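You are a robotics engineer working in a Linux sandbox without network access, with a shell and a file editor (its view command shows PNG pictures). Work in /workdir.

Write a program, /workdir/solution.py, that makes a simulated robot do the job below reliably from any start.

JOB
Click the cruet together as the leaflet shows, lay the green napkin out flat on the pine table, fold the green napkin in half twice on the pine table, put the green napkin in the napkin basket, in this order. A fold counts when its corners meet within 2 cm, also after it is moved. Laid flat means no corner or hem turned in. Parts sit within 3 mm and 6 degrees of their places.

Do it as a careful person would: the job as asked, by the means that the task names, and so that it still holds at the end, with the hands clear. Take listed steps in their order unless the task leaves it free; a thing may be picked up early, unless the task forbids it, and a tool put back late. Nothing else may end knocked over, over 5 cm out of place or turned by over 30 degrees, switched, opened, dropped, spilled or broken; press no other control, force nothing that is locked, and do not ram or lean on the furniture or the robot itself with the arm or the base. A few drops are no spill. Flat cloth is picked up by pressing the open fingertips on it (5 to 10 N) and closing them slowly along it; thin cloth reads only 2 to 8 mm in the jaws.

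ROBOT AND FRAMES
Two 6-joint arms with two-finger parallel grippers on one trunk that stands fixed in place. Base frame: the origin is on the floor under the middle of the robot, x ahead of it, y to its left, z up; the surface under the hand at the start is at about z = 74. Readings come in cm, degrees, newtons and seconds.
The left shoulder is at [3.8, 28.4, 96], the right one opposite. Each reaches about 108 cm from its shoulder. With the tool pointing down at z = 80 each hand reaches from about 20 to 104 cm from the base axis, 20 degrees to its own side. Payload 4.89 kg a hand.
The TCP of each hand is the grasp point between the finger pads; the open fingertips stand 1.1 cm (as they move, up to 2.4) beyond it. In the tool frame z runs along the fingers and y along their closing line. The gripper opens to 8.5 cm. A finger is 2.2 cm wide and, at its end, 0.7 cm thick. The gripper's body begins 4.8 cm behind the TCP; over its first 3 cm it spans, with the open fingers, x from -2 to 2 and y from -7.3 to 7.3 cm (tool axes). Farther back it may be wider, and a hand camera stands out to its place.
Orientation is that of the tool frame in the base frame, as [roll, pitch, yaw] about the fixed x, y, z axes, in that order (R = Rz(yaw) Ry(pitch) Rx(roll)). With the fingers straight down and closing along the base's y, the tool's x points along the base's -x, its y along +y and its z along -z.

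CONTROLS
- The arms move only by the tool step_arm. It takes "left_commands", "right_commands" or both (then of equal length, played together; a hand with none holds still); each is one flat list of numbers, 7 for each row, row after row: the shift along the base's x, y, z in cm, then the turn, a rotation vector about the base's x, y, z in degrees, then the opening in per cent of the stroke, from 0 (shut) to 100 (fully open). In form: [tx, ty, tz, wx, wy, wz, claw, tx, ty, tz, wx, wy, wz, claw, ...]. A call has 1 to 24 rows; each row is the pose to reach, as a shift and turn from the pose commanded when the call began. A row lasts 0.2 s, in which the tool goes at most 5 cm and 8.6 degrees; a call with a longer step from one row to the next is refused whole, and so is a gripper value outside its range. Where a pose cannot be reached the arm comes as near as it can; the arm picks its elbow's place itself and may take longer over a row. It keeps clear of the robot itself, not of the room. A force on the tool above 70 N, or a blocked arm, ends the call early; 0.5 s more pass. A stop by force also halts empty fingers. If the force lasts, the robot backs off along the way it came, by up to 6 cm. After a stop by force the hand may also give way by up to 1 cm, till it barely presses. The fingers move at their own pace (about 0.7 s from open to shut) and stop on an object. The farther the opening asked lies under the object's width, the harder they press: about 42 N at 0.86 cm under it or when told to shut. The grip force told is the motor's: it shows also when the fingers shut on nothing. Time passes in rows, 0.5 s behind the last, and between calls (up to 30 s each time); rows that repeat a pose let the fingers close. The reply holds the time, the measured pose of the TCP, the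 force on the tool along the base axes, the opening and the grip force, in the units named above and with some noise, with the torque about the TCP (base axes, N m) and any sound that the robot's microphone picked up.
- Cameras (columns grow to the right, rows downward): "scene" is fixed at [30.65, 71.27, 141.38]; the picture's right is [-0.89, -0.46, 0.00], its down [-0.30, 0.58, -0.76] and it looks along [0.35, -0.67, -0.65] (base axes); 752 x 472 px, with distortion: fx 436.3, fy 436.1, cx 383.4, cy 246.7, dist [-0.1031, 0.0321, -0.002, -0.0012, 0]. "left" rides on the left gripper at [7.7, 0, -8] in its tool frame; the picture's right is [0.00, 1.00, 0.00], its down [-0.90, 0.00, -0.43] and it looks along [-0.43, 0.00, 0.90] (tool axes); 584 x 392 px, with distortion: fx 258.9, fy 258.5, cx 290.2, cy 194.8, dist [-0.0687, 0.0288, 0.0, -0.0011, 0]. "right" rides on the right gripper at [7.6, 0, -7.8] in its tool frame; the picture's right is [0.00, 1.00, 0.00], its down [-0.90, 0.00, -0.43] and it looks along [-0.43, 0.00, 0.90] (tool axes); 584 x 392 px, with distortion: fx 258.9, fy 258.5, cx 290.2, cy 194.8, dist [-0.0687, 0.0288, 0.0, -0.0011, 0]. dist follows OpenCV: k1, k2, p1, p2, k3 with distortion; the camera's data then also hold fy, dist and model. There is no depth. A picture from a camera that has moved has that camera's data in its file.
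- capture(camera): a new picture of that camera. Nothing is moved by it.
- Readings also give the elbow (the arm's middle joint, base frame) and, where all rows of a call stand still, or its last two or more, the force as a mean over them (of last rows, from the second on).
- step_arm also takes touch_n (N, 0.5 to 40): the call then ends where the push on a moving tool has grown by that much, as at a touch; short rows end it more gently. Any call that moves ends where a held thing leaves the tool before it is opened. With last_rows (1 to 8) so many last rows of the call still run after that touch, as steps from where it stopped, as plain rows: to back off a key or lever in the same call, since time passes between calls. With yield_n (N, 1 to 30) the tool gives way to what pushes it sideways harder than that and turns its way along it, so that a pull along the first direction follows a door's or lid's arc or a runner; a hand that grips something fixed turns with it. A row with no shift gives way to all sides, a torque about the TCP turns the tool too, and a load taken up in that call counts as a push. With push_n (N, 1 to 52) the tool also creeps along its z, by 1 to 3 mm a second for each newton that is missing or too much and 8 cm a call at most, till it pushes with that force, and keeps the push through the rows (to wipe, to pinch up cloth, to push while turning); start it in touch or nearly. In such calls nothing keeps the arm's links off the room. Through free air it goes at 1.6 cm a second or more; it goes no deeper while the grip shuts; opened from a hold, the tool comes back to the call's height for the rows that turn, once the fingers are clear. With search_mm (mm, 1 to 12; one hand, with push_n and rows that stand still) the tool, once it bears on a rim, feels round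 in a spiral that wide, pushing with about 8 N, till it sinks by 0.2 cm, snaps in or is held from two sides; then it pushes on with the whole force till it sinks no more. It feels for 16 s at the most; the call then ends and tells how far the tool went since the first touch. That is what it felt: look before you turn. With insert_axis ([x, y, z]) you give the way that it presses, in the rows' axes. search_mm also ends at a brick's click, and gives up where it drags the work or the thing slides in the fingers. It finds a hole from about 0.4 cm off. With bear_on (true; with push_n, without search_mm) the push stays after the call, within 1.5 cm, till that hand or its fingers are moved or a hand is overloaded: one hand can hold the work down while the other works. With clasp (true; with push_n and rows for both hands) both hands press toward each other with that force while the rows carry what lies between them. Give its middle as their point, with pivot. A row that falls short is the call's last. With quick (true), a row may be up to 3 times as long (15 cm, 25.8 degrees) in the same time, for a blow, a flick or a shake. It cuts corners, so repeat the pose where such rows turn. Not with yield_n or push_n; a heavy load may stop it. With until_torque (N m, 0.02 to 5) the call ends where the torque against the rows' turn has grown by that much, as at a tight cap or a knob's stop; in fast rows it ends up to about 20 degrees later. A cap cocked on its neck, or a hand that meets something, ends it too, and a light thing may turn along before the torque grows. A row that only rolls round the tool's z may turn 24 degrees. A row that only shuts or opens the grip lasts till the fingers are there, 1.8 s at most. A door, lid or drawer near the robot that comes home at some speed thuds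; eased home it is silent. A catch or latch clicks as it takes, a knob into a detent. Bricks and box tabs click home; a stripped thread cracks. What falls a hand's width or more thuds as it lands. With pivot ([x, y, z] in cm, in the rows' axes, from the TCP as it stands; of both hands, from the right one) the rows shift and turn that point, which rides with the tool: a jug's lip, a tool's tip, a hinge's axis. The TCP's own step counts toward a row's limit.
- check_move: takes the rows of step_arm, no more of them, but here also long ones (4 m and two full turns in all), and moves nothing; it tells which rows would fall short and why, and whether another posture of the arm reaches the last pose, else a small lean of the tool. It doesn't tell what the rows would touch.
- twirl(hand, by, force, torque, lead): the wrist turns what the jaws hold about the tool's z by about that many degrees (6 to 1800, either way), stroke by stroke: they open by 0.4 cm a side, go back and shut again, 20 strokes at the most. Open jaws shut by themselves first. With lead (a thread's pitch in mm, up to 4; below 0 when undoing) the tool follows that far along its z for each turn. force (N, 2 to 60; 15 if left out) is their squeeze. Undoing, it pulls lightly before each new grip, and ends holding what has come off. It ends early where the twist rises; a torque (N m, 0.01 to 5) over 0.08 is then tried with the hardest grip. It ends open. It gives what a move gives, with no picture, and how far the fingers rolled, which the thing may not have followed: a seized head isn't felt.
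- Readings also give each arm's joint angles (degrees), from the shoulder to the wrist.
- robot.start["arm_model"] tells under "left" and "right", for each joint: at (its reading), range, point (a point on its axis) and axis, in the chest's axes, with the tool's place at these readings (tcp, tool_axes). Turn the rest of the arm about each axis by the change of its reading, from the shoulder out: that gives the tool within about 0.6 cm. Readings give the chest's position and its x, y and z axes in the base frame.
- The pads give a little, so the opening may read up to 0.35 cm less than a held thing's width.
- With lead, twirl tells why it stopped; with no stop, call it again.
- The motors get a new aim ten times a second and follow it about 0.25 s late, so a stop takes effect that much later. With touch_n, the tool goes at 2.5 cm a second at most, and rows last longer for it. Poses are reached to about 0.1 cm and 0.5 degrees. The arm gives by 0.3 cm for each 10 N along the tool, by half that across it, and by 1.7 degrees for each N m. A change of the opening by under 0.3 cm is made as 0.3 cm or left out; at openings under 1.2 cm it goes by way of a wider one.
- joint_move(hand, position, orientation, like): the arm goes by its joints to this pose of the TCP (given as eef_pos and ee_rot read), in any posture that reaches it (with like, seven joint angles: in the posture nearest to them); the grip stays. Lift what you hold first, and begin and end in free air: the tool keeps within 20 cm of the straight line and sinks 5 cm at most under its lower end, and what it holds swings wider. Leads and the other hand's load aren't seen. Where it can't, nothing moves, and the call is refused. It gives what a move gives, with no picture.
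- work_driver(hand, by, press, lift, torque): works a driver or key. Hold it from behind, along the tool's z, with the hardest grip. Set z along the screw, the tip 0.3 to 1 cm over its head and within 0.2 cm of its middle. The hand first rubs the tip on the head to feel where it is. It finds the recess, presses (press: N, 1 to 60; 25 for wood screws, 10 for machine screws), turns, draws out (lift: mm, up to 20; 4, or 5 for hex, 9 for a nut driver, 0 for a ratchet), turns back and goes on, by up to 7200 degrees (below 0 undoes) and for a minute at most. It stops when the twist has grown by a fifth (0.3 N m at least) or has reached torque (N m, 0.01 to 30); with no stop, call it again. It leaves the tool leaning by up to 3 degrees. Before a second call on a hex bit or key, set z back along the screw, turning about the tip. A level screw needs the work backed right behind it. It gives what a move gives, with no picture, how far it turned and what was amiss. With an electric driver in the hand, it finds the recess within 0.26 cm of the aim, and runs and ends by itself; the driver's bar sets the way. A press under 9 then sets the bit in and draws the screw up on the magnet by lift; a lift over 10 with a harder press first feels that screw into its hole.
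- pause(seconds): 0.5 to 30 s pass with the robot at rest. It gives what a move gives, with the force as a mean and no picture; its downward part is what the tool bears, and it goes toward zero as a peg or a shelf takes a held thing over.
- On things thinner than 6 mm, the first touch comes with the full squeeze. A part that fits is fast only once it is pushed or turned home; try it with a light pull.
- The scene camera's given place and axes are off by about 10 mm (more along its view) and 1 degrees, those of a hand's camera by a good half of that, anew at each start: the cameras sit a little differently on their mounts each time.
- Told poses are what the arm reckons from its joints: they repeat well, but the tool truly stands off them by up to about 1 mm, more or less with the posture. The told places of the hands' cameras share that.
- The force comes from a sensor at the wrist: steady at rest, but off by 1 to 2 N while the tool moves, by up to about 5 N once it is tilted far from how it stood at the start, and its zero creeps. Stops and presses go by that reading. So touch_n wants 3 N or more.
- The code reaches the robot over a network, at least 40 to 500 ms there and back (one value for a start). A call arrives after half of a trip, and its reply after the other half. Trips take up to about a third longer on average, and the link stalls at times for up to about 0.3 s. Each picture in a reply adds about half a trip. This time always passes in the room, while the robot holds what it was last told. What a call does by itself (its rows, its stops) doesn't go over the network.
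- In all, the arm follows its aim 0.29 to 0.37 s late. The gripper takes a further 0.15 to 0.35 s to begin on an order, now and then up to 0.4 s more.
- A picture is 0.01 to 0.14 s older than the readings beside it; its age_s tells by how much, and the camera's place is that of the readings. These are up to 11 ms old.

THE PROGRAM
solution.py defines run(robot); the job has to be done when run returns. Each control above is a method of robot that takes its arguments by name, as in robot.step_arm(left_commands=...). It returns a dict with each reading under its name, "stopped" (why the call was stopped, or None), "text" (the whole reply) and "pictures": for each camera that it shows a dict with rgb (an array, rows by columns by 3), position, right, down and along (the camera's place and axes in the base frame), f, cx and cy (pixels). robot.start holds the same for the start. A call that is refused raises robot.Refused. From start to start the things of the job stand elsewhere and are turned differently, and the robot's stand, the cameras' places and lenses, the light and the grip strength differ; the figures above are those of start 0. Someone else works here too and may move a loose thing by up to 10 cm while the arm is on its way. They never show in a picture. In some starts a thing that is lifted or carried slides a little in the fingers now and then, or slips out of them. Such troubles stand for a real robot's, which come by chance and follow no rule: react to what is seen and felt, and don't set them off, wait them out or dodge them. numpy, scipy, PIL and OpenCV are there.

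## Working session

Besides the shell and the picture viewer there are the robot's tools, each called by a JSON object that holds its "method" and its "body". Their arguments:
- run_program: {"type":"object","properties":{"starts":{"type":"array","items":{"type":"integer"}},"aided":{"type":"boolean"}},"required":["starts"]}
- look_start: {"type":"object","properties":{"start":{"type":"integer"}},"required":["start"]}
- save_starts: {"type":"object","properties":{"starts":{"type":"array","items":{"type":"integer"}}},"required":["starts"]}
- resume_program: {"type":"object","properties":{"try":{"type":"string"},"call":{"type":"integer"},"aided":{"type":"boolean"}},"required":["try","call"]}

Start 0 reads:
time: 0.0
left_eef_pos: [60.39, 19.6, 109.89]
left_ee_rot: [-180.0, 0.0, -180.0]
left_ft_force: [0.0, 0.0, 0.0]
left_torque: [0.0, 0.0, 0.0]
left_gripper_width: 8.51
left_grasp_force: 0.0
left_joint angles: [9.2, 11.2, 0.0, 84.1, 95.2, 90.0, 9.2]
left_elbow: [14.03, 39.98, 137.7]
right_eef_pos: [64.53, -28.26, 107.29]
right_ee_rot: [180.0, 0.0, 180.0]
right_ft_force: [0.0, 0.0, 0.0]
right_torque: [0.0, 0.0, 0.0]
right_gripper_width: 8.51
right_grasp_force: 0.1
right_joint angles: [0.3, 13.4, 0.0, 85.2, 98.6, 90.0, 0.3]
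right_elbow: [15.8, -41.21, 137.3]
chest position: [-0.0, -0.01, 95.99]
chest axes: [[1.0, 0.0, 0.0], [0.0, 1.0, 0.0], [0.0, 0.0, 1.0]]
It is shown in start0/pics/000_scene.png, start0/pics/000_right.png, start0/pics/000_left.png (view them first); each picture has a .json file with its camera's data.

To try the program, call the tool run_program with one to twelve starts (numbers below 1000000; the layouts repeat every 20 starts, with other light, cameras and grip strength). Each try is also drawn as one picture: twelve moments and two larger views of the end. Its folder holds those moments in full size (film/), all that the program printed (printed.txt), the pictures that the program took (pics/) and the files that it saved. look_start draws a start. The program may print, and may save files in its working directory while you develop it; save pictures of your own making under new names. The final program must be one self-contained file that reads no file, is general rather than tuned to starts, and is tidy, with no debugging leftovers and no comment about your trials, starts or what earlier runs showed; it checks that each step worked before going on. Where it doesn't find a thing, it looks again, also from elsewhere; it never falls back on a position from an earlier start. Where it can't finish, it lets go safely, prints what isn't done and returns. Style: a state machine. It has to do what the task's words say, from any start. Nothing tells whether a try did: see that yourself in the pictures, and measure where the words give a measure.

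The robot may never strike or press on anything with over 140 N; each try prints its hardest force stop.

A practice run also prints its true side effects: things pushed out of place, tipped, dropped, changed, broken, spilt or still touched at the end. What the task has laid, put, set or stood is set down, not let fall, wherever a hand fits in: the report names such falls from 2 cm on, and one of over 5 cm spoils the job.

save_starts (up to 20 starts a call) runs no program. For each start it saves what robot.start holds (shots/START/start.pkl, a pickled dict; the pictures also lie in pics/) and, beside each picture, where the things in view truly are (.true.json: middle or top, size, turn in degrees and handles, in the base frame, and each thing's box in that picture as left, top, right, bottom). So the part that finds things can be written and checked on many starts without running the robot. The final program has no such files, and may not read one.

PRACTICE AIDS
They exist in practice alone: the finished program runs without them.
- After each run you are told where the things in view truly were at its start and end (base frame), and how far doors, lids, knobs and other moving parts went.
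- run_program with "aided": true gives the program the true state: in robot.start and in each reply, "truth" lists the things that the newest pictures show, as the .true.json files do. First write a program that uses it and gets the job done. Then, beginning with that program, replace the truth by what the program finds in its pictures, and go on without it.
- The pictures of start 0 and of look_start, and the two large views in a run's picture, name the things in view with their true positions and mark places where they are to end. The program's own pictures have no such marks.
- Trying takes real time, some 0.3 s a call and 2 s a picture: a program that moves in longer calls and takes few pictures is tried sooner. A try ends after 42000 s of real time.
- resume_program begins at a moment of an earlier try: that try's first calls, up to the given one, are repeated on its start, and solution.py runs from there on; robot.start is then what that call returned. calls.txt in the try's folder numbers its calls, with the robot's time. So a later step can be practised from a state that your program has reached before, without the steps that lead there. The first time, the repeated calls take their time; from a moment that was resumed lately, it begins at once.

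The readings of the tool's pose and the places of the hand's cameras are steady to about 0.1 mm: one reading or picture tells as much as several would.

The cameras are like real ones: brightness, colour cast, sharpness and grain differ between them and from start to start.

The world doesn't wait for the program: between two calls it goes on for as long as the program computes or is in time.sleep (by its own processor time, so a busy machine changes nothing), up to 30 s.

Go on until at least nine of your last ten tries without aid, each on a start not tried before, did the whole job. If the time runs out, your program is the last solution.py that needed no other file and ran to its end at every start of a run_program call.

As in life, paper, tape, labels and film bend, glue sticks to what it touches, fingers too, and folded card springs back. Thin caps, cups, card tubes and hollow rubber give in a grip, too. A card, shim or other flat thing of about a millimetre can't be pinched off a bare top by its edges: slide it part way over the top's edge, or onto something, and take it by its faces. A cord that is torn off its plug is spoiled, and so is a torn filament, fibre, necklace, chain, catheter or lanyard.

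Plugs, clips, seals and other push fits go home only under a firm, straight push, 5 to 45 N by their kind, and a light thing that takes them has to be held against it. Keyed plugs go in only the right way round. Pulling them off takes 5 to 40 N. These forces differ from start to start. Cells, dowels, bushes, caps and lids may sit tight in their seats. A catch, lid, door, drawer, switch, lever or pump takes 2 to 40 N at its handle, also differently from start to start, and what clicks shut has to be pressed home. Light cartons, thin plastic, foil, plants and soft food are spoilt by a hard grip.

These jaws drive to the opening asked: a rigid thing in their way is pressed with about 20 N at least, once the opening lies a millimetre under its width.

```bash
cd /workdir; ls -laR . | head -50; cat start0/pics/*.json; nproc; free -g; python3 -c "import numpy, scipy, cv2, PIL; print(numpy.__version__, scipy.__version__, cv2.__version__, PIL.__version__)"; python3 --version
```

```text
.:
total 16
drwxr-xr-x  4 agent agent 4096 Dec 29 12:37 .
drwxr-xr-x 22 root  root  4096 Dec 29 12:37 ..
drwxr-xr-x  2 agent agent 4096 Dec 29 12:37 pics
drwxr-xr-x  3 agent agent 4096 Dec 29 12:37 start0

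./pics:
total 8
drwxr-xr-x 2 agent agent 4096 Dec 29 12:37 .
drwxr-xr-x 4 agent agent 4096 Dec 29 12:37 ..

./start0:
total 12
drwxr-xr-x 3 agent agent 4096 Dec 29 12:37 .
drwxr-xr-x 4 agent agent 4096 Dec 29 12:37 ..
drwxr-xr-x 2 agent agent 4096 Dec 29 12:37 pics

./start0/pics:
total 1180
drwxr-xr-x 2 agent agent   4096 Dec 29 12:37 .
drwxr-xr-x 3 agent agent   4096 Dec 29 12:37 ..
-rw-r--r-- 1 agent agent    271 Jan  1  1970 000_left.json
-rw-r--r-- 1 agent agent 309658 Jan  1  1970 000_left.png
-rw-r--r-- 1 agent agent    272 Jan  1  1970 000_right.json
-rw-r--r-- 1 agent agent 290734 Jan  1  1970 000_right.png
-rw-r--r-- 1 agent agent    276 Jan  1  1970 000_scene.json
-rw-r--r-- 1 agent agent 583903 Jan  1  1970 000_scene.png
{"position": [52.68, 19.66, 117.87], "right": [0.0008, 1.0, -0.0011], "down": [0.9034, -0.0002, 0.4288], "along": [0.4288, -0.0013, -0.9034], "f": 258.9, "cx": 290.2, "cy": 194.8, "fy": 258.5, "dist": [-0.0687, 0.0288, 0.0, -0.0011, 0], "model": "radial", "age_s": 0.037}{"position": [56.89, -28.23, 115.07], "right": [0.0008, 1.0, -0.0009], "down": [0.9032, -0.0003, 0.4292], "along": [0.4292, -0.0011, -0.9032], "f": 258.9, "cx": 290.2, "cy": 194.8, "fy": 258.5, "dist": [-0.0687, 0.0288, 0.0, -0.0011, 0], "model": "radial", "age_s": 0.021}{"position": [30.65, 71.27, 141.38], "right": [-0.8883, -0.4593, 0.0], "down": [-0.2999, 0.5801, -0.7573], "along": [0.3478, -0.6727, -0.6531], "f": 436.3, "cx": 383.4, "cy": 246.7, "fy": 436.1, "dist": [-0.1031, 0.0321, -0.002, -0.0012, 0], "model": "radial", "age_s": 0.039}2
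               total        used        free      shared  buff/cache   available
Mem:               3           0           3           0           0           3
Swap:              0           0           0
2.3.5 1.16.1 4.12.0 12.3.0
Python 3.13.15
```

View /workdir/start0/pics/000_scene.png

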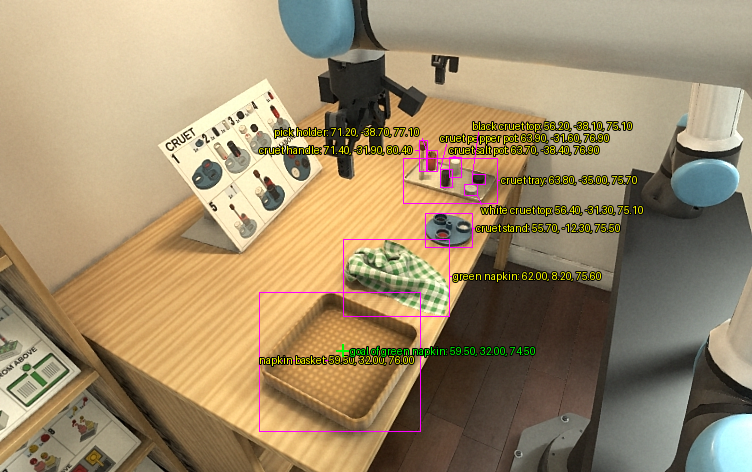

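View /workdir/start0/pics/000_right.png

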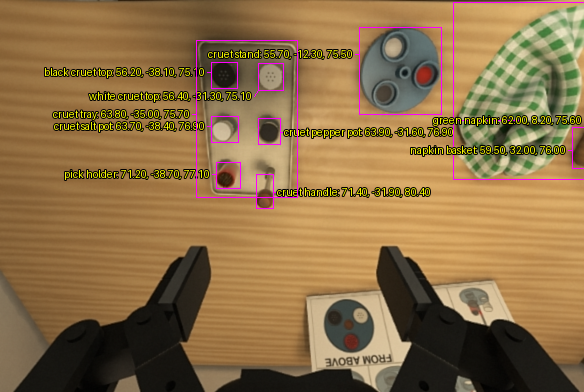

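View /workdir/start0/pics/000_left.png

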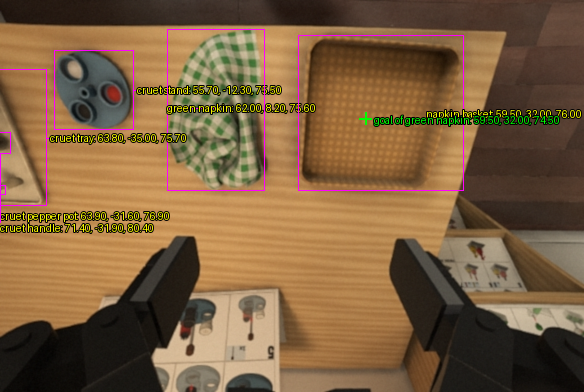

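{"method": "save_starts", "body": {"starts": [0,1,2,3,4,5,6,7,8,9,10,11,12,13,14,15,16,17,18,19]}}

```text
shots/0: start.pkl, pics/000_scene.true.json, pics/000_right.true.json, pics/000_left.true.json
shots/1: start.pkl, pics/000_scene.true.json, pics/000_right.true.json, pics/000_left.true.json
shots/2: start.pkl, pics/000_scene.true.json, pics/000_right.true.json, pics/000_left.true.json
shots/3: start.pkl, pics/000_scene.true.json, pics/000_right.true.json, pics/000_left.true.json
shots/4: start.pkl, pics/000_scene.true.json, pics/000_right.true.json, pics/000_left.true.json
shots/5: start.pkl, pics/000_scene.true.json, pics/000_right.true.json, pics/000_left.true.json
shots/6: start.pkl, pics/000_scene.true.json, pics/000_right.true.json, pics/000_left.true.json
shots/7: start.pkl, pics/000_scene.true.json, pics/000_right.true.json, pics/000_left.true.json
shots/8: start.pkl, pics/000_scene.true.json, pics/000_right.true.json, pics/000_left.true.json
shots/9: start.pkl, pics/000_scene.true.json, pics/000_right.true.json, pics/000_left.true.json
shots/10: start.pkl, pics/000_scene.true.json, pics/000_right.true.json, pics/000_left.true.json
shots/11: start.pkl, pics/000_scene.true.json, pics/000_right.true.json, pics/000_left.true.json
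shots/12: start.pkl, pics/000_scene.true.json, pics/000_right.true.json, pics/000_left.true.json
shots/13: start.pkl, pics/000_scene.true.json, pics/000_right.true.json, pics/000_left.true.json
shots/14: start.pkl, pics/000_scene.true.json, pics/000_right.true.json, pics/000_left.true.json
shots/15: start.pkl, pics/000_scene.true.json, pics/000_right.true.json, pics/000_left.true.json
shots/16: start.pkl, pics/000_scene.true.json, pics/000_right.true.json, pics/000_left.true.json
shots/17: start.pkl, pics/000_scene.true.json, pics/000_right.true.json, pics/000_left.true.json
shots/18: start.pkl, pics/000_scene.true.json, pics/000_right.true.json, pics/000_left.true.json
shots/19: start.pkl, pics/000_scene.true.json, pics/000_right.true.json, pics/000_left.true.json
```

```bash
cd /workdir; ls -R shots/0; cat shots/0/pics/000_scene.true.json; python3 -c "
import pickle
d=pickle.load(open('shots/0/start.pkl','rb'))
for k,v in d.items():
    if k=='pictures':
        for c,p in v.items(): print(c,{a:(b.shape if hasattr(b,'shape') else b) for a,b in p.items()})
    else: print(k,repr(v))
"
```

```text
shots/0:
pics
start.pkl

shots/0/pics:
000_left.json
000_left.png
000_left.true.json
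000_right.json
000_right.png
000_right.true.json
000_scene.json
000_scene.png
000_scene.true.json
{"time_s": 0.0, "things": [{"name": "cruet stand", "centre": [55.7, -12.3, 75.5], "size": [11.6, 11.6, 3.0], "yaw": -4.0, "tilt": 0, "foot_top_z": [74.0, 77.0], "box": [425, 213, 472, 247]}, {"name": "cruet salt pot", "centre": [63.7, -38.4, 76.9], "size": [3.0, 3.0, 5.0], "yaw": -92.0, "tilt": 0, "foot_top_z": [74.4, 79.4], "box": [449, 157, 461, 177]}, {"name": "cruet pepper pot", "centre": [63.9, -31.6, 76.9], "size": [3.0, 3.0, 5.0], "yaw": -92.0, "tilt": 0, "foot_top_z": [74.4, 79.4], "box": [440, 169, 452, 187]}, {"name": "pick holder", "centre": [71.2, -38.7, 77.1], "size": [3.0, 3.0, 5.5], "yaw": -92.0, "tilt": 0, "foot_top_z": [74.4, 79.9], "box": [426, 150, 437, 171]}, {"name": "cruet handle", "centre": [71.4, -31.9, 80.4], "size": [2.2, 2.2, 12.0], "yaw": -92.0, "tilt": 0, "foot_top_z": [74.4, 86.4], "box": [419, 140, 427, 171]}, {"name": "white cruet top", "centre": [56.4, -31.3, 75.1], "size": [3.5, 3.5, 1.4], "yaw": -92.0, "tilt": 0, "foot_top_z": [74.4, 75.8], "box": [464, 184, 477, 195]}, {"name": "black cruet top", "centre": [56.2, -38.1, 75.1], "size": [3.5, 3.5, 1.4], "yaw": -92.0, "tilt": 0, "foot_top_z": [74.4, 75.8], "box": [472, 174, 485, 184]}, {"name": "green napkin", "centre": [62.0, 8.2, 75.6], "corners": [[47.0, 13.9, 74.1], [50.7, 3.7, 74.1], [68.3, 0.2, 74.1], [70.2, 13.7, 76.4]], "top_z": 79.2, "own_corners": [[72.2, 11.2, 75.0], [68.3, 0.2, 74.1], [66.8, 0.4, 77.2], [47.0, 13.9, 74.1]], "lies_open": 0.38, "box": [343, 239, 449, 316]}, {"name": "pine table", "top": [87.5, -20.5, 74.0], "size": [142.0, 80.0], "yaw": -90.0}, {"name": "linen basket", "top": [59.5, 32.0, 74.5], "size": [21.0, 21.0], "yaw": -92.0}, {"name": "cruet tray", "centre": [63.8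, -35.0, 75.7], "size": [14.0, 24.0, 3.4], "yaw": -92.0, "tilt": 0, "foot_top_z": [74.0, 77.4], "box": [403, 158, 497, 203]}, {"name": "napkin basket", "centre": [59.5, 32.0, 76.0], "size": [22.0, 22.0, 4.0], "yaw": -92.0, "tilt": 0, "foot_top_z": [74.0, 78.0], "box": [259, 292, 420, 431]}]}stopped None
text 'time: 0.0\nleft_eef_pos: [60.39, 19.6, 109.89]\nleft_ee_rot: [-180.0, 0.0, -180.0]\nleft_ft_force: [0.0, 0.0, 0.0]\nleft_torque: [0.0, 0.0, 0.0]\nleft_gripper_width: 8.51\nleft_grasp_force: 0.0\nleft_joint angles: [9.2, 11.2, 0.0, 84.1, 95.2, 90.0, 9.2]\nleft_elbow: [14.03, 39.98, 137.7]\nright_eef_pos: [64.53, -28.26, 107.29]\nright_ee_rot: [180.0, 0.0, 180.0]\nright_ft_force: [0.0, 0.0, 0.0]\nright_torque: [0.0, 0.0, 0.0]\nright_gripper_width: 8.51\nright_grasp_force: 0.1\nright_joint angles: [0.3, 13.4, 0.0, 85.2, 98.6, 90.0, 0.3]\nright_elbow: [15.8, -41.21, 137.3]\nchest position: [-0.0, -0.01, 95.99]\nchest axes: [[1.0, 0.0, 0.0], [0.0, 1.0, 0.0], [0.0, 0.0, 1.0]]'
time 0.0
left_eef_pos [60.39, 19.6, 109.89]
left_ee_rot [-180.0, 0.0, -180.0]
left_ft_force [0.0, 0.0, 0.0]
left_torque [0.0, 0.0, 0.0]
left_gripper_width 8.51
left_grasp_force 0.0
left_joint angles [9.2, 11.2, 0.0, 84.1, 95.2, 90.0, 9.2]
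left_elbow [14.03, 39.98, 137.7]
right_eef_pos [64.53, -28.26, 107.29]
right_ee_rot [180.0, 0.0, 180.0]
right_ft_force [0.0, 0.0, 0.0]
right_torque [0.0, 0.0, 0.0]
right_gripper_width 8.51
right_grasp_force 0.1
right_joint angles [0.3, 13.4, 0.0, 85.2, 98.6, 90.0, 0.3]
right_elbow [15.8, -41.21, 137.3]
chest position [-0.0, -0.01, 95.99]
chest axes [[1.0, 0.0, 0.0], [0.0, 1.0, 0.0], [0.0, 0.0, 1.0]]
scene {'position': (3,), 'right': (3,), 'down': (3,), 'along': (3,), 'f': 436.3, 'cx': 383.4, 'cy': 246.7, 'fy': 436.1, 'dist': (5,), 'model': 'radial', 'age_s': 0.039, 'rgb': (472, 752, 3)}
right {'position': (3,), 'right': (3,), 'down': (3,), 'along': (3,), 'f': 258.9, 'cx': 290.2, 'cy': 194.8, 'fy': 258.5, 'dist': (5,), 'model': 'radial', 'age_s': 0.021, 'rgb': (392, 584, 3)}
left {'position': (3,), 'right': (3,), 'down': (3,), 'along': (3,), 'f': 258.9, 'cx': 290.2, 'cy': 194.8, 'fy': 258.5, 'dist': (5,), 'model': 'radial', 'age_s': 0.037, 'rgb': (392, 584, 3)}
arm_model {'left': {'at': [9.21, 11.19, 0.0, 84.05, 95.23, 89.99, 9.21], 'range': [[-170.0, 170.0], [-95.0, 112.0], [0.0, 0.0], [2.0, 164.0], [-66.0, 273.0], [-170.0, 170.0], [-175.0, 175.0]], 'point': [[6.0, 42.0, 0.0], [3.79, 28.38, 0.0], [3.79, 28.38, 0.0], [14.03, 39.99, 41.69], [52.56, 33.74, 38.11], [50.53, 21.21, 38.11], [60.4, 19.61, 28.11]], 'axis': [[0.0, 0.0, -1.0], [0.16, 0.9871, 0.0], [0.0, 0.0, 0.0], [0.16, 0.9871, 0.0], [-0.16, -0.9871, 0.0], [0.9871, -0.16, -0.0002], [0.0003, 0.0002, 1.0]], 'slides': [False, False, False, False, False, False, False], 'tcp': [60.4, 19.6, 13.9], 'tool_axes': [[-1.0, -0.0001, 0.0003], [-0.0001, 1.0, -0.0002], [-0.0003, -0.0002, -1.0]]}, 'right': {'at': [0.33, 13.39, 0.0, 85.17, 98.57, 89.99, 0.32], 'range': [[-170.0, 170.0], [-95.0, 112.0], [0.0, 0.0], [2.0, 164.0], [-66.0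, 273.0], [-170.0, 170.0], [-175.0, 175.0]], 'point': [[6.0, -42.0, 0.0], [5.92, -28.2, 0.0], [5.92, -28.2, 0.0], [15.84, -41.24, 41.34], [54.6, -41.02, 35.51], [54.53, -28.32, 35.51], [64.53, -28.27, 25.51]], 'axis': [[0.0, 0.0, 1.0], [-0.0057, 1.0, 0.0], [0.0, 0.0, 0.0], [-0.0057, 1.0, 0.0], [0.0057, -1.0, 0.0], [-1.0, -0.0057, -0.0002], [0.0002, 0.0002, -1.0]], 'slides': [False, False, False, False, False, False, False], 'tcp': [64.53, -28.26, 11.31], 'tool_axes': [[-1.0, -0.0001, -0.0002], [-0.0001, 1.0, 0.0002], [0.0002, 0.0002, -1.0]]}}
```

```bash
cd /workdir; mkdir -p v; python3 -c "
import cv2, numpy as np
for g in range(0,20,6):
    ims=[cv2.imread(f'shots/{i}/pics/000_scene.png') for i in range(g,min(g+6,20))]
    for i,im in enumerate(ims): cv2.putText(im,str(g+i),(10,30),0,1,(0,0,255),2)
    while len(ims)<6: ims.append(ims[0]*0)
    cv2.imwrite(f'v/m{g}.png',np.vstack([np.hstack(ims[i:i+2]) for i in (0,2,4)]))
"
```

```text
(no output)
```

View /workdir/v/m0.png

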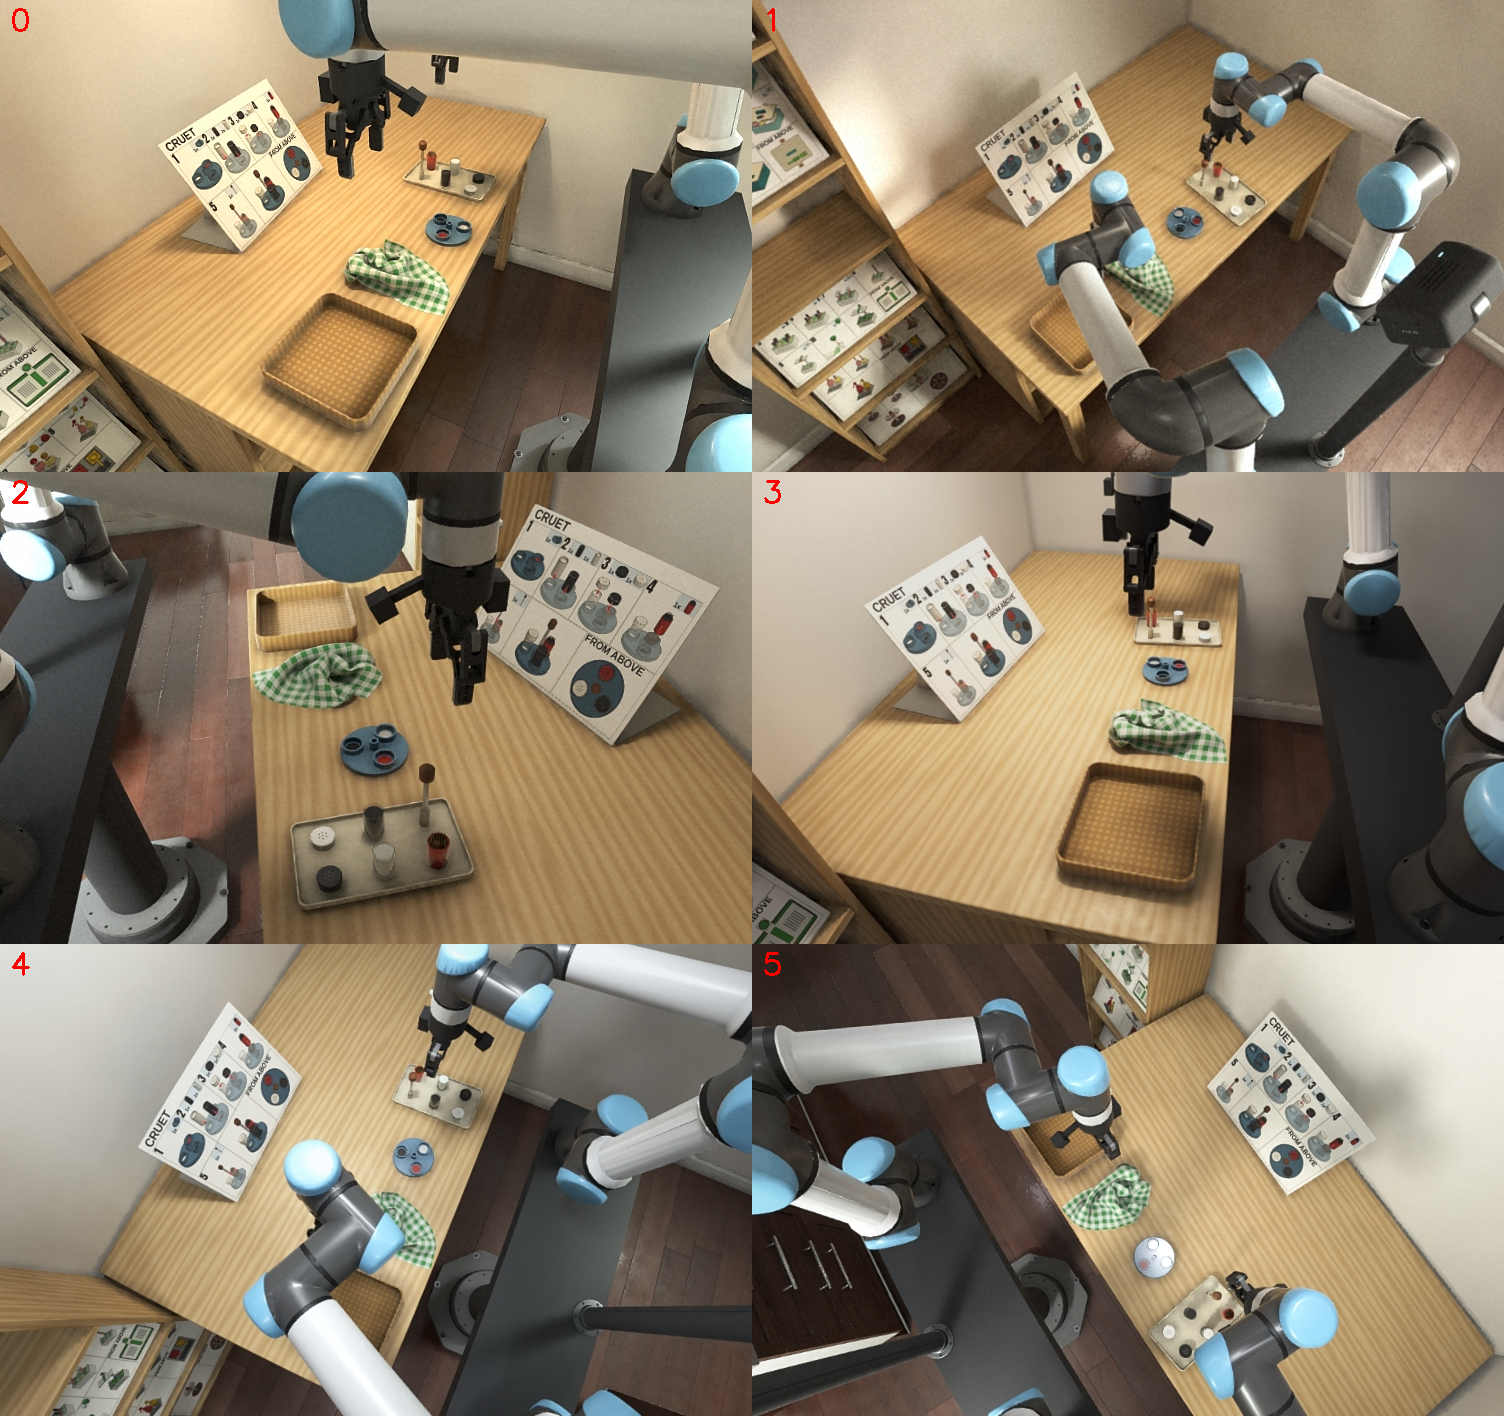

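View /workdir/v/m6.png

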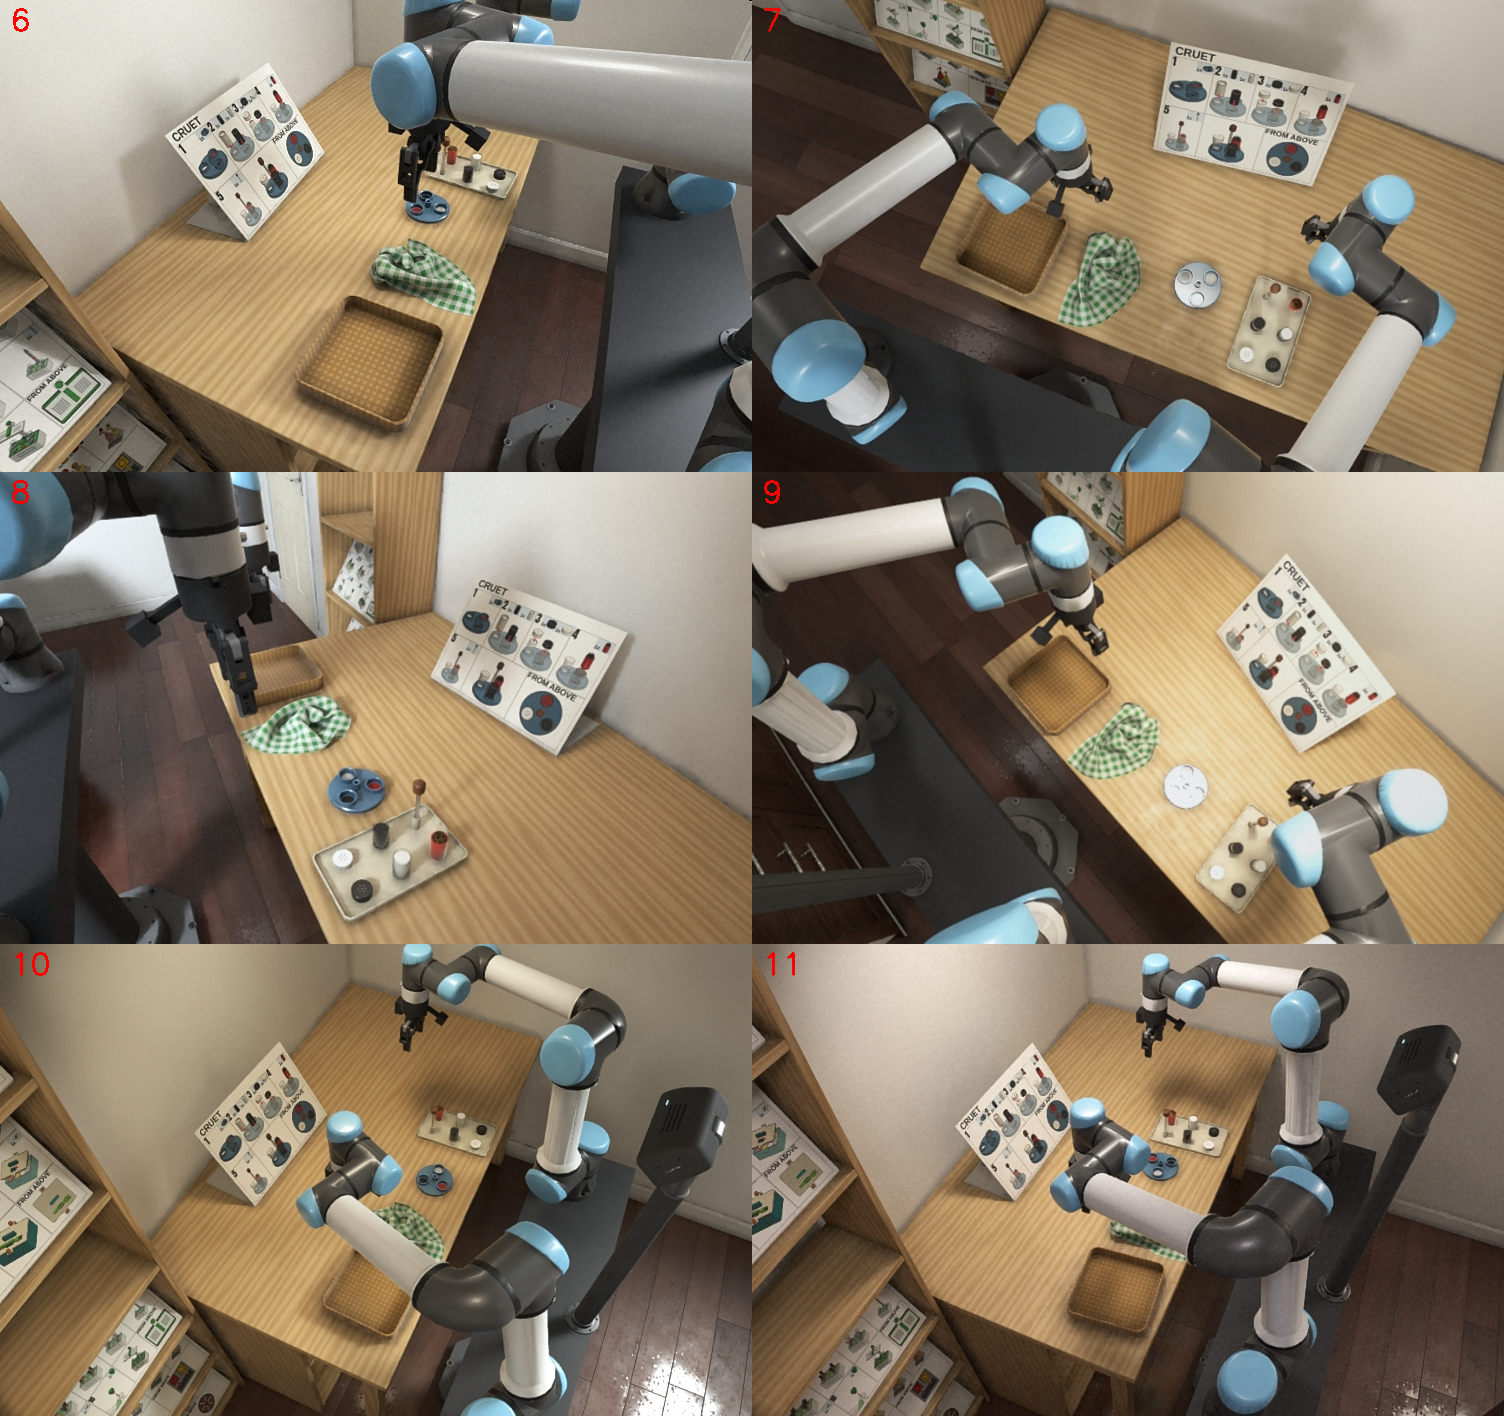

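View /workdir/v/m12.png

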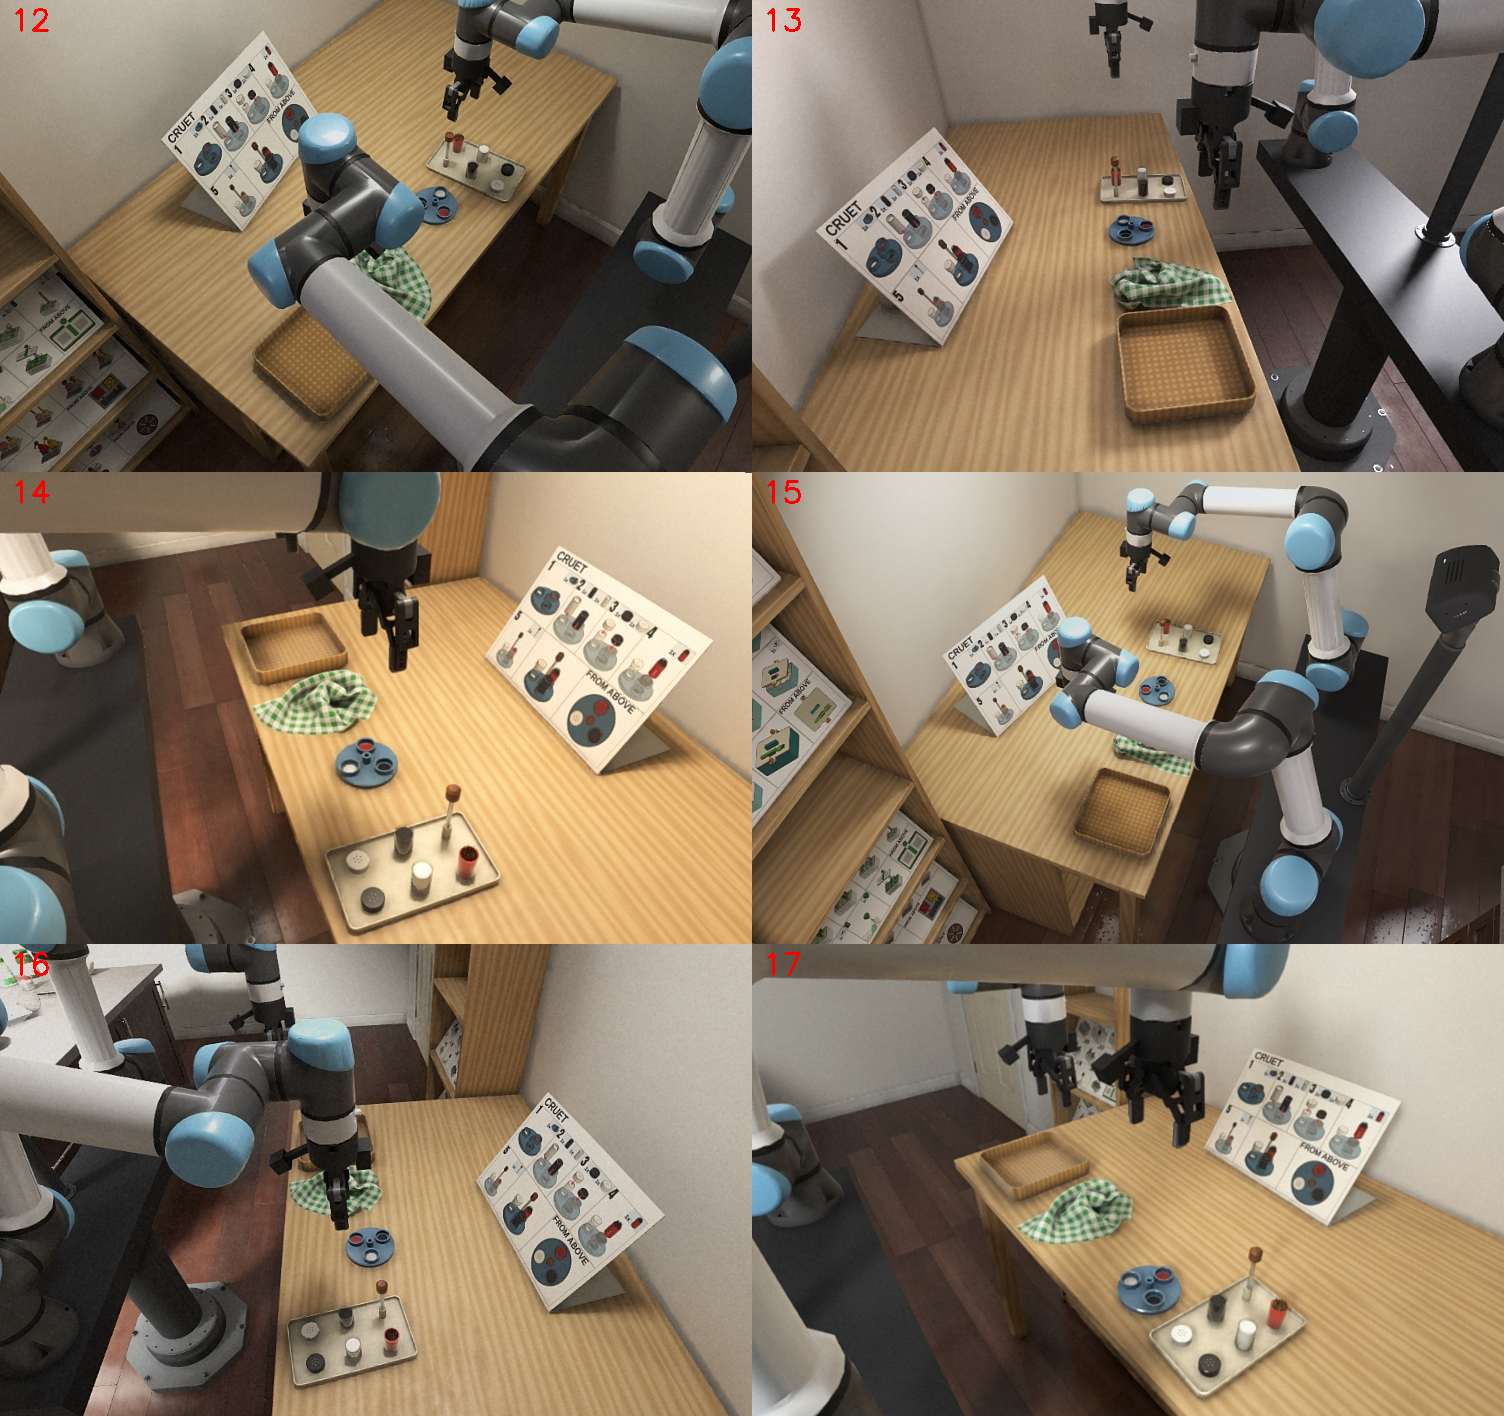

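```bash
cd /workdir; python3 -c "
import json,pickle
for i in range(20):
    th={}
    for c in ('scene','left','right'):
        for t in json.load(open(f'shots/{i}/pics/000_{c}.true.json'))['things']: th[t['name']]=t
    d=pickle.load(open(f'shots/{i}/start.pkl','rb'))
    print('---',i,d['left_eef_pos'],d['right_eef_pos'],d['pictures']['scene']['position'])
    for n,t in th.items():
        if n=='linen basket': continue
        if 'napkin' in n and 'basket' not in n: print('  ',n,t['centre'],t['top_z'],t['lies_open'],t['own_corners'])
        elif i<4 or n in ('pine table','cruet stand','cruet tray','napkin basket') or 'cruet' not in n and 'pick' not in n: print('  ',n,t.get('centre',t.get('top')),t['size'],t['yaw'])
"
```

```text
--- 0 [60.39, 19.6, 109.89] [64.53, -28.26, 107.29] [ 30.65  71.27 141.38]
   cruet stand [55.7, -12.3, 75.5] [11.6, 11.6, 3.0] -4.0
   cruet salt pot [63.7, -38.4, 76.9] [3.0, 3.0, 5.0] -92.0
   cruet pepper pot [63.9, -31.6, 76.9] [3.0, 3.0, 5.0] -92.0
   pick holder [71.2, -38.7, 77.1] [3.0, 3.0, 5.5] -92.0
   cruet handle [71.4, -31.9, 80.4] [2.2, 2.2, 12.0] -92.0
   white cruet top [56.4, -31.3, 75.1] [3.5, 3.5, 1.4] -92.0
   black cruet top [56.2, -38.1, 75.1] [3.5, 3.5, 1.4] -92.0
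   green napkin [62.0, 8.2, 75.6] 79.2 0.38 [[72.2, 11.2, 75.0], [68.3, 0.2, 74.1], [66.8, 0.4, 77.2], [47.0, 13.9, 74.1]]
   pine table [87.5, -20.5, 74.0] [142.0, 80.0] -90.0
   cruet tray [63.8, -35.0, 75.7] [14.0, 24.0, 3.4] -92.0
   napkin basket [59.5, 32.0, 76.0] [22.0, 22.0, 4.0] -92.0
--- 1 [55.58, 7.21, 105.28] [59.54, -37.44, 106.38] [-2.0000e-01  5.7400e+01  2.2679e+02]
   cruet stand [63.2, -30.7, 75.5] [11.6, 11.6, 3.0] 134.0
   cruet salt pot [61.1, -52.2, 76.9] [3.0, 3.0, 5.0] -95.0
   cruet pepper pot [61.7, -45.5, 76.9] [3.0, 3.0, 5.0] -95.0
   pick holder [68.5, -52.9, 77.1] [3.0, 3.0, 5.5] -95.0
   cruet handle [69.1, -46.1, 80.4] [2.2, 2.2, 12.0] -95.0
   white cruet top [54.2, -44.8, 75.1] [3.5, 3.5, 1.4] -95.0
   black cruet top [53.6, -51.6, 75.1] [3.5, 3.5, 1.4] -95.0
   green napkin [62.0, -6.8, 75.6] 79.2 0.38 [[72.2, -3.8, 75.0], [68.3, -14.8, 74.1], [66.8, -14.6, 77.2], [47.0, -1.1, 74.1]]
   pine table [87.5, -35.5, 74.0] [142.0, 80.0] -90.0
   napkin basket [60.9, 16.0, 76.0] [22.0, 22.0, 4.0] -91.0
   cruet tray [61.4, -48.9, 75.7] [14.0, 24.0, 3.4] -95.0
--- 2 [53.62, 16.23, 104.69] [68.6, -39.96, 100.72] [ 51.15 -88.41 139.  ]
   cruet stand [61.8, -24.5, 75.5] [11.6, 11.6, 3.0] -163.0
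   cruet salt pot [58.5, -47.9, 76.9] [3.0, 3.0, 5.0] -90.0
   cruet pepper pot [58.5, -41.1, 76.9] [3.0, 3.0, 5.0] -90.0
   pick holder [66.0, -47.9, 77.1] [3.0, 3.0, 5.5] -90.0
   cruet handle [66.0, -41.1, 80.4] [2.2, 2.2, 12.0] -90.0
   white cruet top [51.0, -41.1, 75.1] [3.5, 3.5, 1.4] -90.0
   black cruet top [51.0, -47.9, 75.1] [3.5, 3.5, 1.4] -90.0
   green napkin [57.0, -1.8, 75.6] 79.2 0.38 [[67.2, 1.2, 75.0], [63.3, -9.8, 74.1], [61.8, -9.6, 77.2], [42.0, 3.9, 74.1]]
   pine table [82.5, -30.5, 74.0] [142.0, 80.0] -90.0
   cruet tray [58.5, -44.5, 75.7] [14.0, 24.0, 3.4] -90.0
   napkin basket [54.7, 20.9, 76.0] [22.0, 22.0, 4.0] -92.0
--- 3 [53.89, 15.34, 108.75] [67.7, -36.81, 101.86] [ 42.42  79.86 139.11]
   cruet stand [53.6, -14.8, 75.5] [11.6, 11.6, 3.0] 118.0
   cruet salt pot [53.5, -38.4, 76.9] [3.0, 3.0, 5.0] -83.0
   cruet pepper pot [52.7, -31.6, 76.9] [3.0, 3.0, 5.0] -83.0
   pick holder [60.9, -37.4, 77.1] [3.0, 3.0, 5.5] -83.0
   cruet handle [60.1, -30.7, 80.4] [2.2, 2.2, 12.0] -83.0
   white cruet top [45.2, -32.5, 75.1] [3.5, 3.5, 1.4] -83.0
   black cruet top [46.0, -39.3, 75.1] [3.5, 3.5, 1.4] -83.0
   green napkin [52.0, 8.2, 75.6] 79.2 0.38 [[62.2, 11.2, 75.0], [58.3, 0.2, 74.1], [56.8, 0.4, 77.2], [37.0, 13.9, 74.1]]
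   pine table [77.5, -20.5, 74.0] [142.0, 80.0] -90.0
   cruet tray [53.1, -35.0, 75.7] [14.0, 24.0, 3.4] -83.0
   napkin basket [51.7, 32.5, 76.0] [22.0, 22.0, 4.0] -90.0
--- 4 [55.85, 4.98, 101.73] [49.77, -35.89, 104.4] [ 40.91  17.25 180.41]
   cruet stand [48.1, -23.1, 75.5] [11.6, 11.6, 3.0] 33.0
   green napkin [47.0, -1.8, 75.6] 79.2 0.38 [[57.2, 1.2, 75.0], [53.3, -9.8, 74.1], [51.8, -9.6, 77.2], [32.0, 3.9, 74.1]]
   pine table [72.5, -30.5, 74.0] [142.0, 80.0] -90.0
   cruet tray [49.0, -44.0, 75.7] [14.0, 24.0, 3.4] -89.0
   napkin basket [46.7, 22.5, 76.0] [22.0, 22.0, 4.0] -90.0
--- 5 [53.87, 15.55, 102.44] [59.17, -31.95, 103.77] [ 42.58 -14.2  182.92]
   cruet stand [51.5, -12.9, 75.5] [11.6, 11.6, 3.0] 92.0
   green napkin [52.0, 8.2, 75.6] 79.2 0.38 [[62.2, 11.2, 75.0], [58.3, 0.2, 74.1], [56.8, 0.4, 77.2], [37.0, 13.9, 74.1]]
   pine table [77.5, -20.5, 74.0] [142.0, 80.0] -90.0
   cruet tray [51.3, -34.1, 75.7] [14.0, 24.0, 3.4] -83.0
   napkin basket [51.0, 31.4, 76.0] [22.0, 22.0, 4.0] -88.0
--- 6 [55.13, 9.97, 105.48] [54.68, -26.15, 102.32] [ 36.38  65.99 147.19]
   cruet stand [62.5, -19.9, 75.5] [11.6, 11.6, 3.0] -32.0
   green napkin [57.0, 3.2, 75.6] 79.2 0.38 [[67.2, 6.2, 75.0], [63.3, -4.8, 74.1], [61.8, -4.6, 77.2], [42.0, 8.9, 74.1]]
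   pine table [82.5, -25.5, 74.0] [142.0, 80.0] -90.0
   cruet tray [56.3, -39.4, 75.7] [14.0, 24.0, 3.4] -94.0
   napkin basket [56.3, 27.3, 76.0] [22.0, 22.0, 4.0] -90.0
--- 7 [55.77, 5.13, 104.21] [62.79, -46.07, 105.31] [ 22.06 -20.91 215.48]
   cruet stand [52.7, -24.6, 75.5] [11.6, 11.6, 3.0] 107.0
   green napkin [47.0, -1.8, 75.6] 79.2 0.38 [[57.2, 1.2, 75.0], [53.3, -9.8, 74.1], [51.8, -9.6, 77.2], [32.0, 3.9, 74.1]]
   pine table [72.5, -30.5, 74.0] [142.0, 80.0] -90.0
   cruet tray [48.5, -44.5, 75.7] [14.0, 24.0, 3.4] -90.0
   napkin basket [45.7, 21.5, 76.0] [22.0, 22.0, 4.0] -93.0
--- 8 [64.09, 8.63, 99.31] [49.75, -38.96, 109.37] [ 44.31 -86.79 138.99]
   cruet stand [68.4, -31.5, 75.5] [11.6, 11.6, 3.0] -114.0
   green napkin [67.0, -6.8, 75.6] 79.2 0.38 [[77.2, -3.8, 75.0], [73.3, -14.8, 74.1], [71.8, -14.6, 77.2], [52.0, -1.1, 74.1]]
   pine table [92.5, -35.5, 74.0] [142.0, 80.0] -90.0
   napkin basket [66.7, 17.5, 76.0] [22.0, 22.0, 4.0] -90.0
   cruet tray [66.7, -48.6, 75.7] [14.0, 24.0, 3.4] -88.0
--- 9 [55.5, 8.06, 106.79] [61.24, -48.1, 109.63] [ 35.16 -29.25 182.6 ]
   cruet stand [55.4, -27.6, 75.5] [11.6, 11.6, 3.0] -48.0
   green napkin [52.0, -6.8, 75.6] 79.2 0.38 [[62.2, -3.8, 75.0], [58.3, -14.8, 74.1], [56.8, -14.6, 77.2], [37.0, -1.1, 74.1]]
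   pine table [77.5, -35.5, 74.0] [142.0, 80.0] -90.0
   napkin basket [49.2, 16.3, 76.0] [22.0, 22.0, 4.0] -90.0
   cruet tray [53.9, -50.4, 75.7] [14.0, 24.0, 3.4] -82.0
--- 10 [55.87, 4.56, 101.99] [61.99, -49.12, 109.43] [ 12.99  75.06 226.59]
   cruet stand [44.6, -28.7, 75.5] [11.6, 11.6, 3.0] 63.0
   green napkin [47.0, -6.8, 75.6] 79.2 0.38 [[57.2, -3.8, 75.0], [53.3, -14.8, 74.1], [51.8, -14.6, 77.2], [32.0, -1.1, 74.1]]
   pine table [72.5, -35.5, 74.0] [142.0, 80.0] -90.0
   napkin basket [45.6, 13.6, 76.0] [22.0, 22.0, 4.0] -92.0
   cruet tray [45.4, -50.2, 75.7] [14.0, 24.0, 3.4] -88.0
--- 11 [54.78, 11.87, 102.62] [63.45, -49.54, 102.56] [  8.18  92.7  217.92]
   cruet stand [51.4, -26.7, 75.5] [11.6, 11.6, 3.0] -113.0
   green napkin [47.0, -1.8, 75.6] 79.2 0.38 [[57.2, 1.2, 75.0], [53.3, -9.8, 74.1], [51.8, -9.6, 77.2], [32.0, 3.9, 74.1]]
   pine table [72.5, -30.5, 74.0] [142.0, 80.0] -90.0
   napkin basket [45.5, 20.7, 76.0] [22.0, 22.0, 4.0] -85.0
   cruet tray [47.6, -43.9, 75.7] [14.0, 24.0, 3.4] -87.0
--- 12 [52.32, 20.12, 109.21] [59.03, -29.97, 102.4] [ 13.9   58.15 193.2 ]
   cruet stand [58.6, -21.5, 75.5] [11.6, 11.6, 3.0] 72.0
   green napkin [57.0, 3.2, 75.6] 79.2 0.38 [[67.2, 6.2, 75.0], [63.3, -4.8, 74.1], [61.8, -4.6, 77.2], [42.0, 8.9, 74.1]]
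   pine table [82.5, -25.5, 74.0] [142.0, 80.0] -90.0
   cruet tray [57.0, -38.8, 75.7] [14.0, 24.0, 3.4] -84.0
   napkin basket [54.7, 26.6, 76.0] [22.0, 22.0, 4.0] -93.0
--- 13 [52.4, 19.86, 109.13] [62.37, -40.07, 108.67] [ 67.97  73.33 141.45]
   cruet stand [60.8, -18.3, 75.5] [11.6, 11.6, 3.0] 90.0
   green napkin [57.0, 3.2, 75.6] 79.2 0.38 [[67.2, 6.2, 75.0], [63.3, -4.8, 74.1], [61.8, -4.6, 77.2], [42.0, 8.9, 74.1]]
   pine table [82.5, -25.5, 74.0] [142.0, 80.0] -90.0
   napkin basket [56.1, 23.9, 76.0] [22.0, 22.0, 4.0] -90.0
   cruet tray [55.6, -38.6, 75.7] [14.0, 24.0, 3.4] -94.0
--- 14 [50.79, 23.73, 104.69] [51.68, -21.64, 106.49] [ 29.78 -72.45 140.57]
   cruet stand [53.1, -11.8, 75.5] [11.6, 11.6, 3.0] -20.0
   green napkin [52.0, 8.2, 75.6] 79.2 0.38 [[62.2, 11.2, 75.0], [58.3, 0.2, 74.1], [56.8, 0.4, 77.2], [37.0, 13.9, 74.1]]
   pine table [77.5, -20.5, 74.0] [142.0, 80.0] -90.0
   napkin basket [50.9, 30.5, 76.0] [22.0, 22.0, 4.0] -90.0
   cruet tray [51.1, -34.9, 75.7] [14.0, 24.0, 3.4] -93.0
--- 15 [66.97, 14.49, 99.51] [70.61, -37.16, 100.12] [ 24.16  97.76 223.32]
   cruet stand [56.0, -17.4, 75.5] [11.6, 11.6, 3.0] -65.0
   green napkin [52.0, 3.2, 75.6] 79.2 0.38 [[62.2, 6.2, 75.0], [58.3, -4.8, 74.1], [56.8, -4.6, 77.2], [37.0, 8.9, 74.1]]
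   pine table [77.5, -25.5, 74.0] [142.0, 80.0] -90.0
   cruet tray [54.2, -40.8, 75.7] [14.0, 24.0, 3.4] -85.0
   napkin basket [50.2, 27.1, 76.0] [22.0, 22.0, 4.0] -88.0
--- 16 [54.21, 14.31, 105.92] [67.42, -34.6, 102.65] [ 69.87 -82.18 150.71]
   cruet stand [72.5, -22.0, 75.5] [11.6, 11.6, 3.0] 60.0
   green napkin [67.0, -1.8, 75.6] 79.2 0.38 [[77.2, 1.2, 75.0], [73.3, -9.8, 74.1], [71.8, -9.6, 77.2], [52.0, 3.9, 74.1]]
   pine table [92.5, -30.5, 74.0] [142.0, 80.0] -90.0
   cruet tray [66.5, -44.8, 75.7] [14.0, 24.0, 3.4] -81.0
   napkin basket [65.5, 18.8, 76.0] [22.0, 22.0, 4.0] -87.0
--- 17 [54.43, 13.44, 101.25] [52.4, -19.93, 108.02] [ 14.03 -62.26 136.86]
   cruet stand [52.8, -18.6, 75.5] [11.6, 11.6, 3.0] -87.0
   green napkin [57.0, 8.2, 75.6] 79.2 0.38 [[67.2, 11.2, 75.0], [63.3, 0.2, 74.1], [61.8, 0.4, 77.2], [42.0, 13.9, 74.1]]
   pine table [82.5, -20.5, 74.0] [142.0, 80.0] -90.0
   napkin basket [56.7, 32.5, 76.0] [22.0, 22.0, 4.0] -90.0
   cruet tray [57.2, -34.2, 75.7] [14.0, 24.0, 3.4] -94.0
--- 18 [49.53, 26.25, 107.44] [52.04, -20.83, 107.98] [ 33.53 -67.24 137.44]
   cruet stand [60.8, -11.3, 75.5] [11.6, 11.6, 3.0] 7.0
   green napkin [57.3, 13.2, 75.7] 79.2 0.33 [[67.3, 16.2, 74.8], [63.3, 5.2, 74.1], [62.0, 6.5, 77.1], [44.3, 13.8, 75.2]]
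   pine table [82.5, -15.5, 74.0] [142.0, 80.0] -90.0
   napkin basket [56.3, 31.3, 76.0] [22.0, 22.0, 4.0] -90.0
   cruet tray [57.1, -29.2, 75.7] [14.0, 24.0, 3.4] -91.0
--- 19 [52.13, 20.58, 104.8] [59.04, -28.0, 105.24] [ 75.41  59.7  160.57]
   cruet stand [70.8, -18.6, 75.5] [11.6, 11.6, 3.0] 46.0
   green napkin [67.0, 3.2, 75.6] 79.2 0.38 [[77.2, 6.2, 75.0], [73.3, -4.8, 74.1], [71.8, -4.6, 77.2], [52.0, 8.9, 74.1]]
   pine table [92.5, -25.5, 74.0] [142.0, 80.0] -90.0
   napkin basket [66.7, 27.5, 76.0] [22.0, 22.0, 4.0] -90.0
   cruet tray [68.5, -39.5, 75.7] [14.0, 24.0, 3.4] -90.0
```

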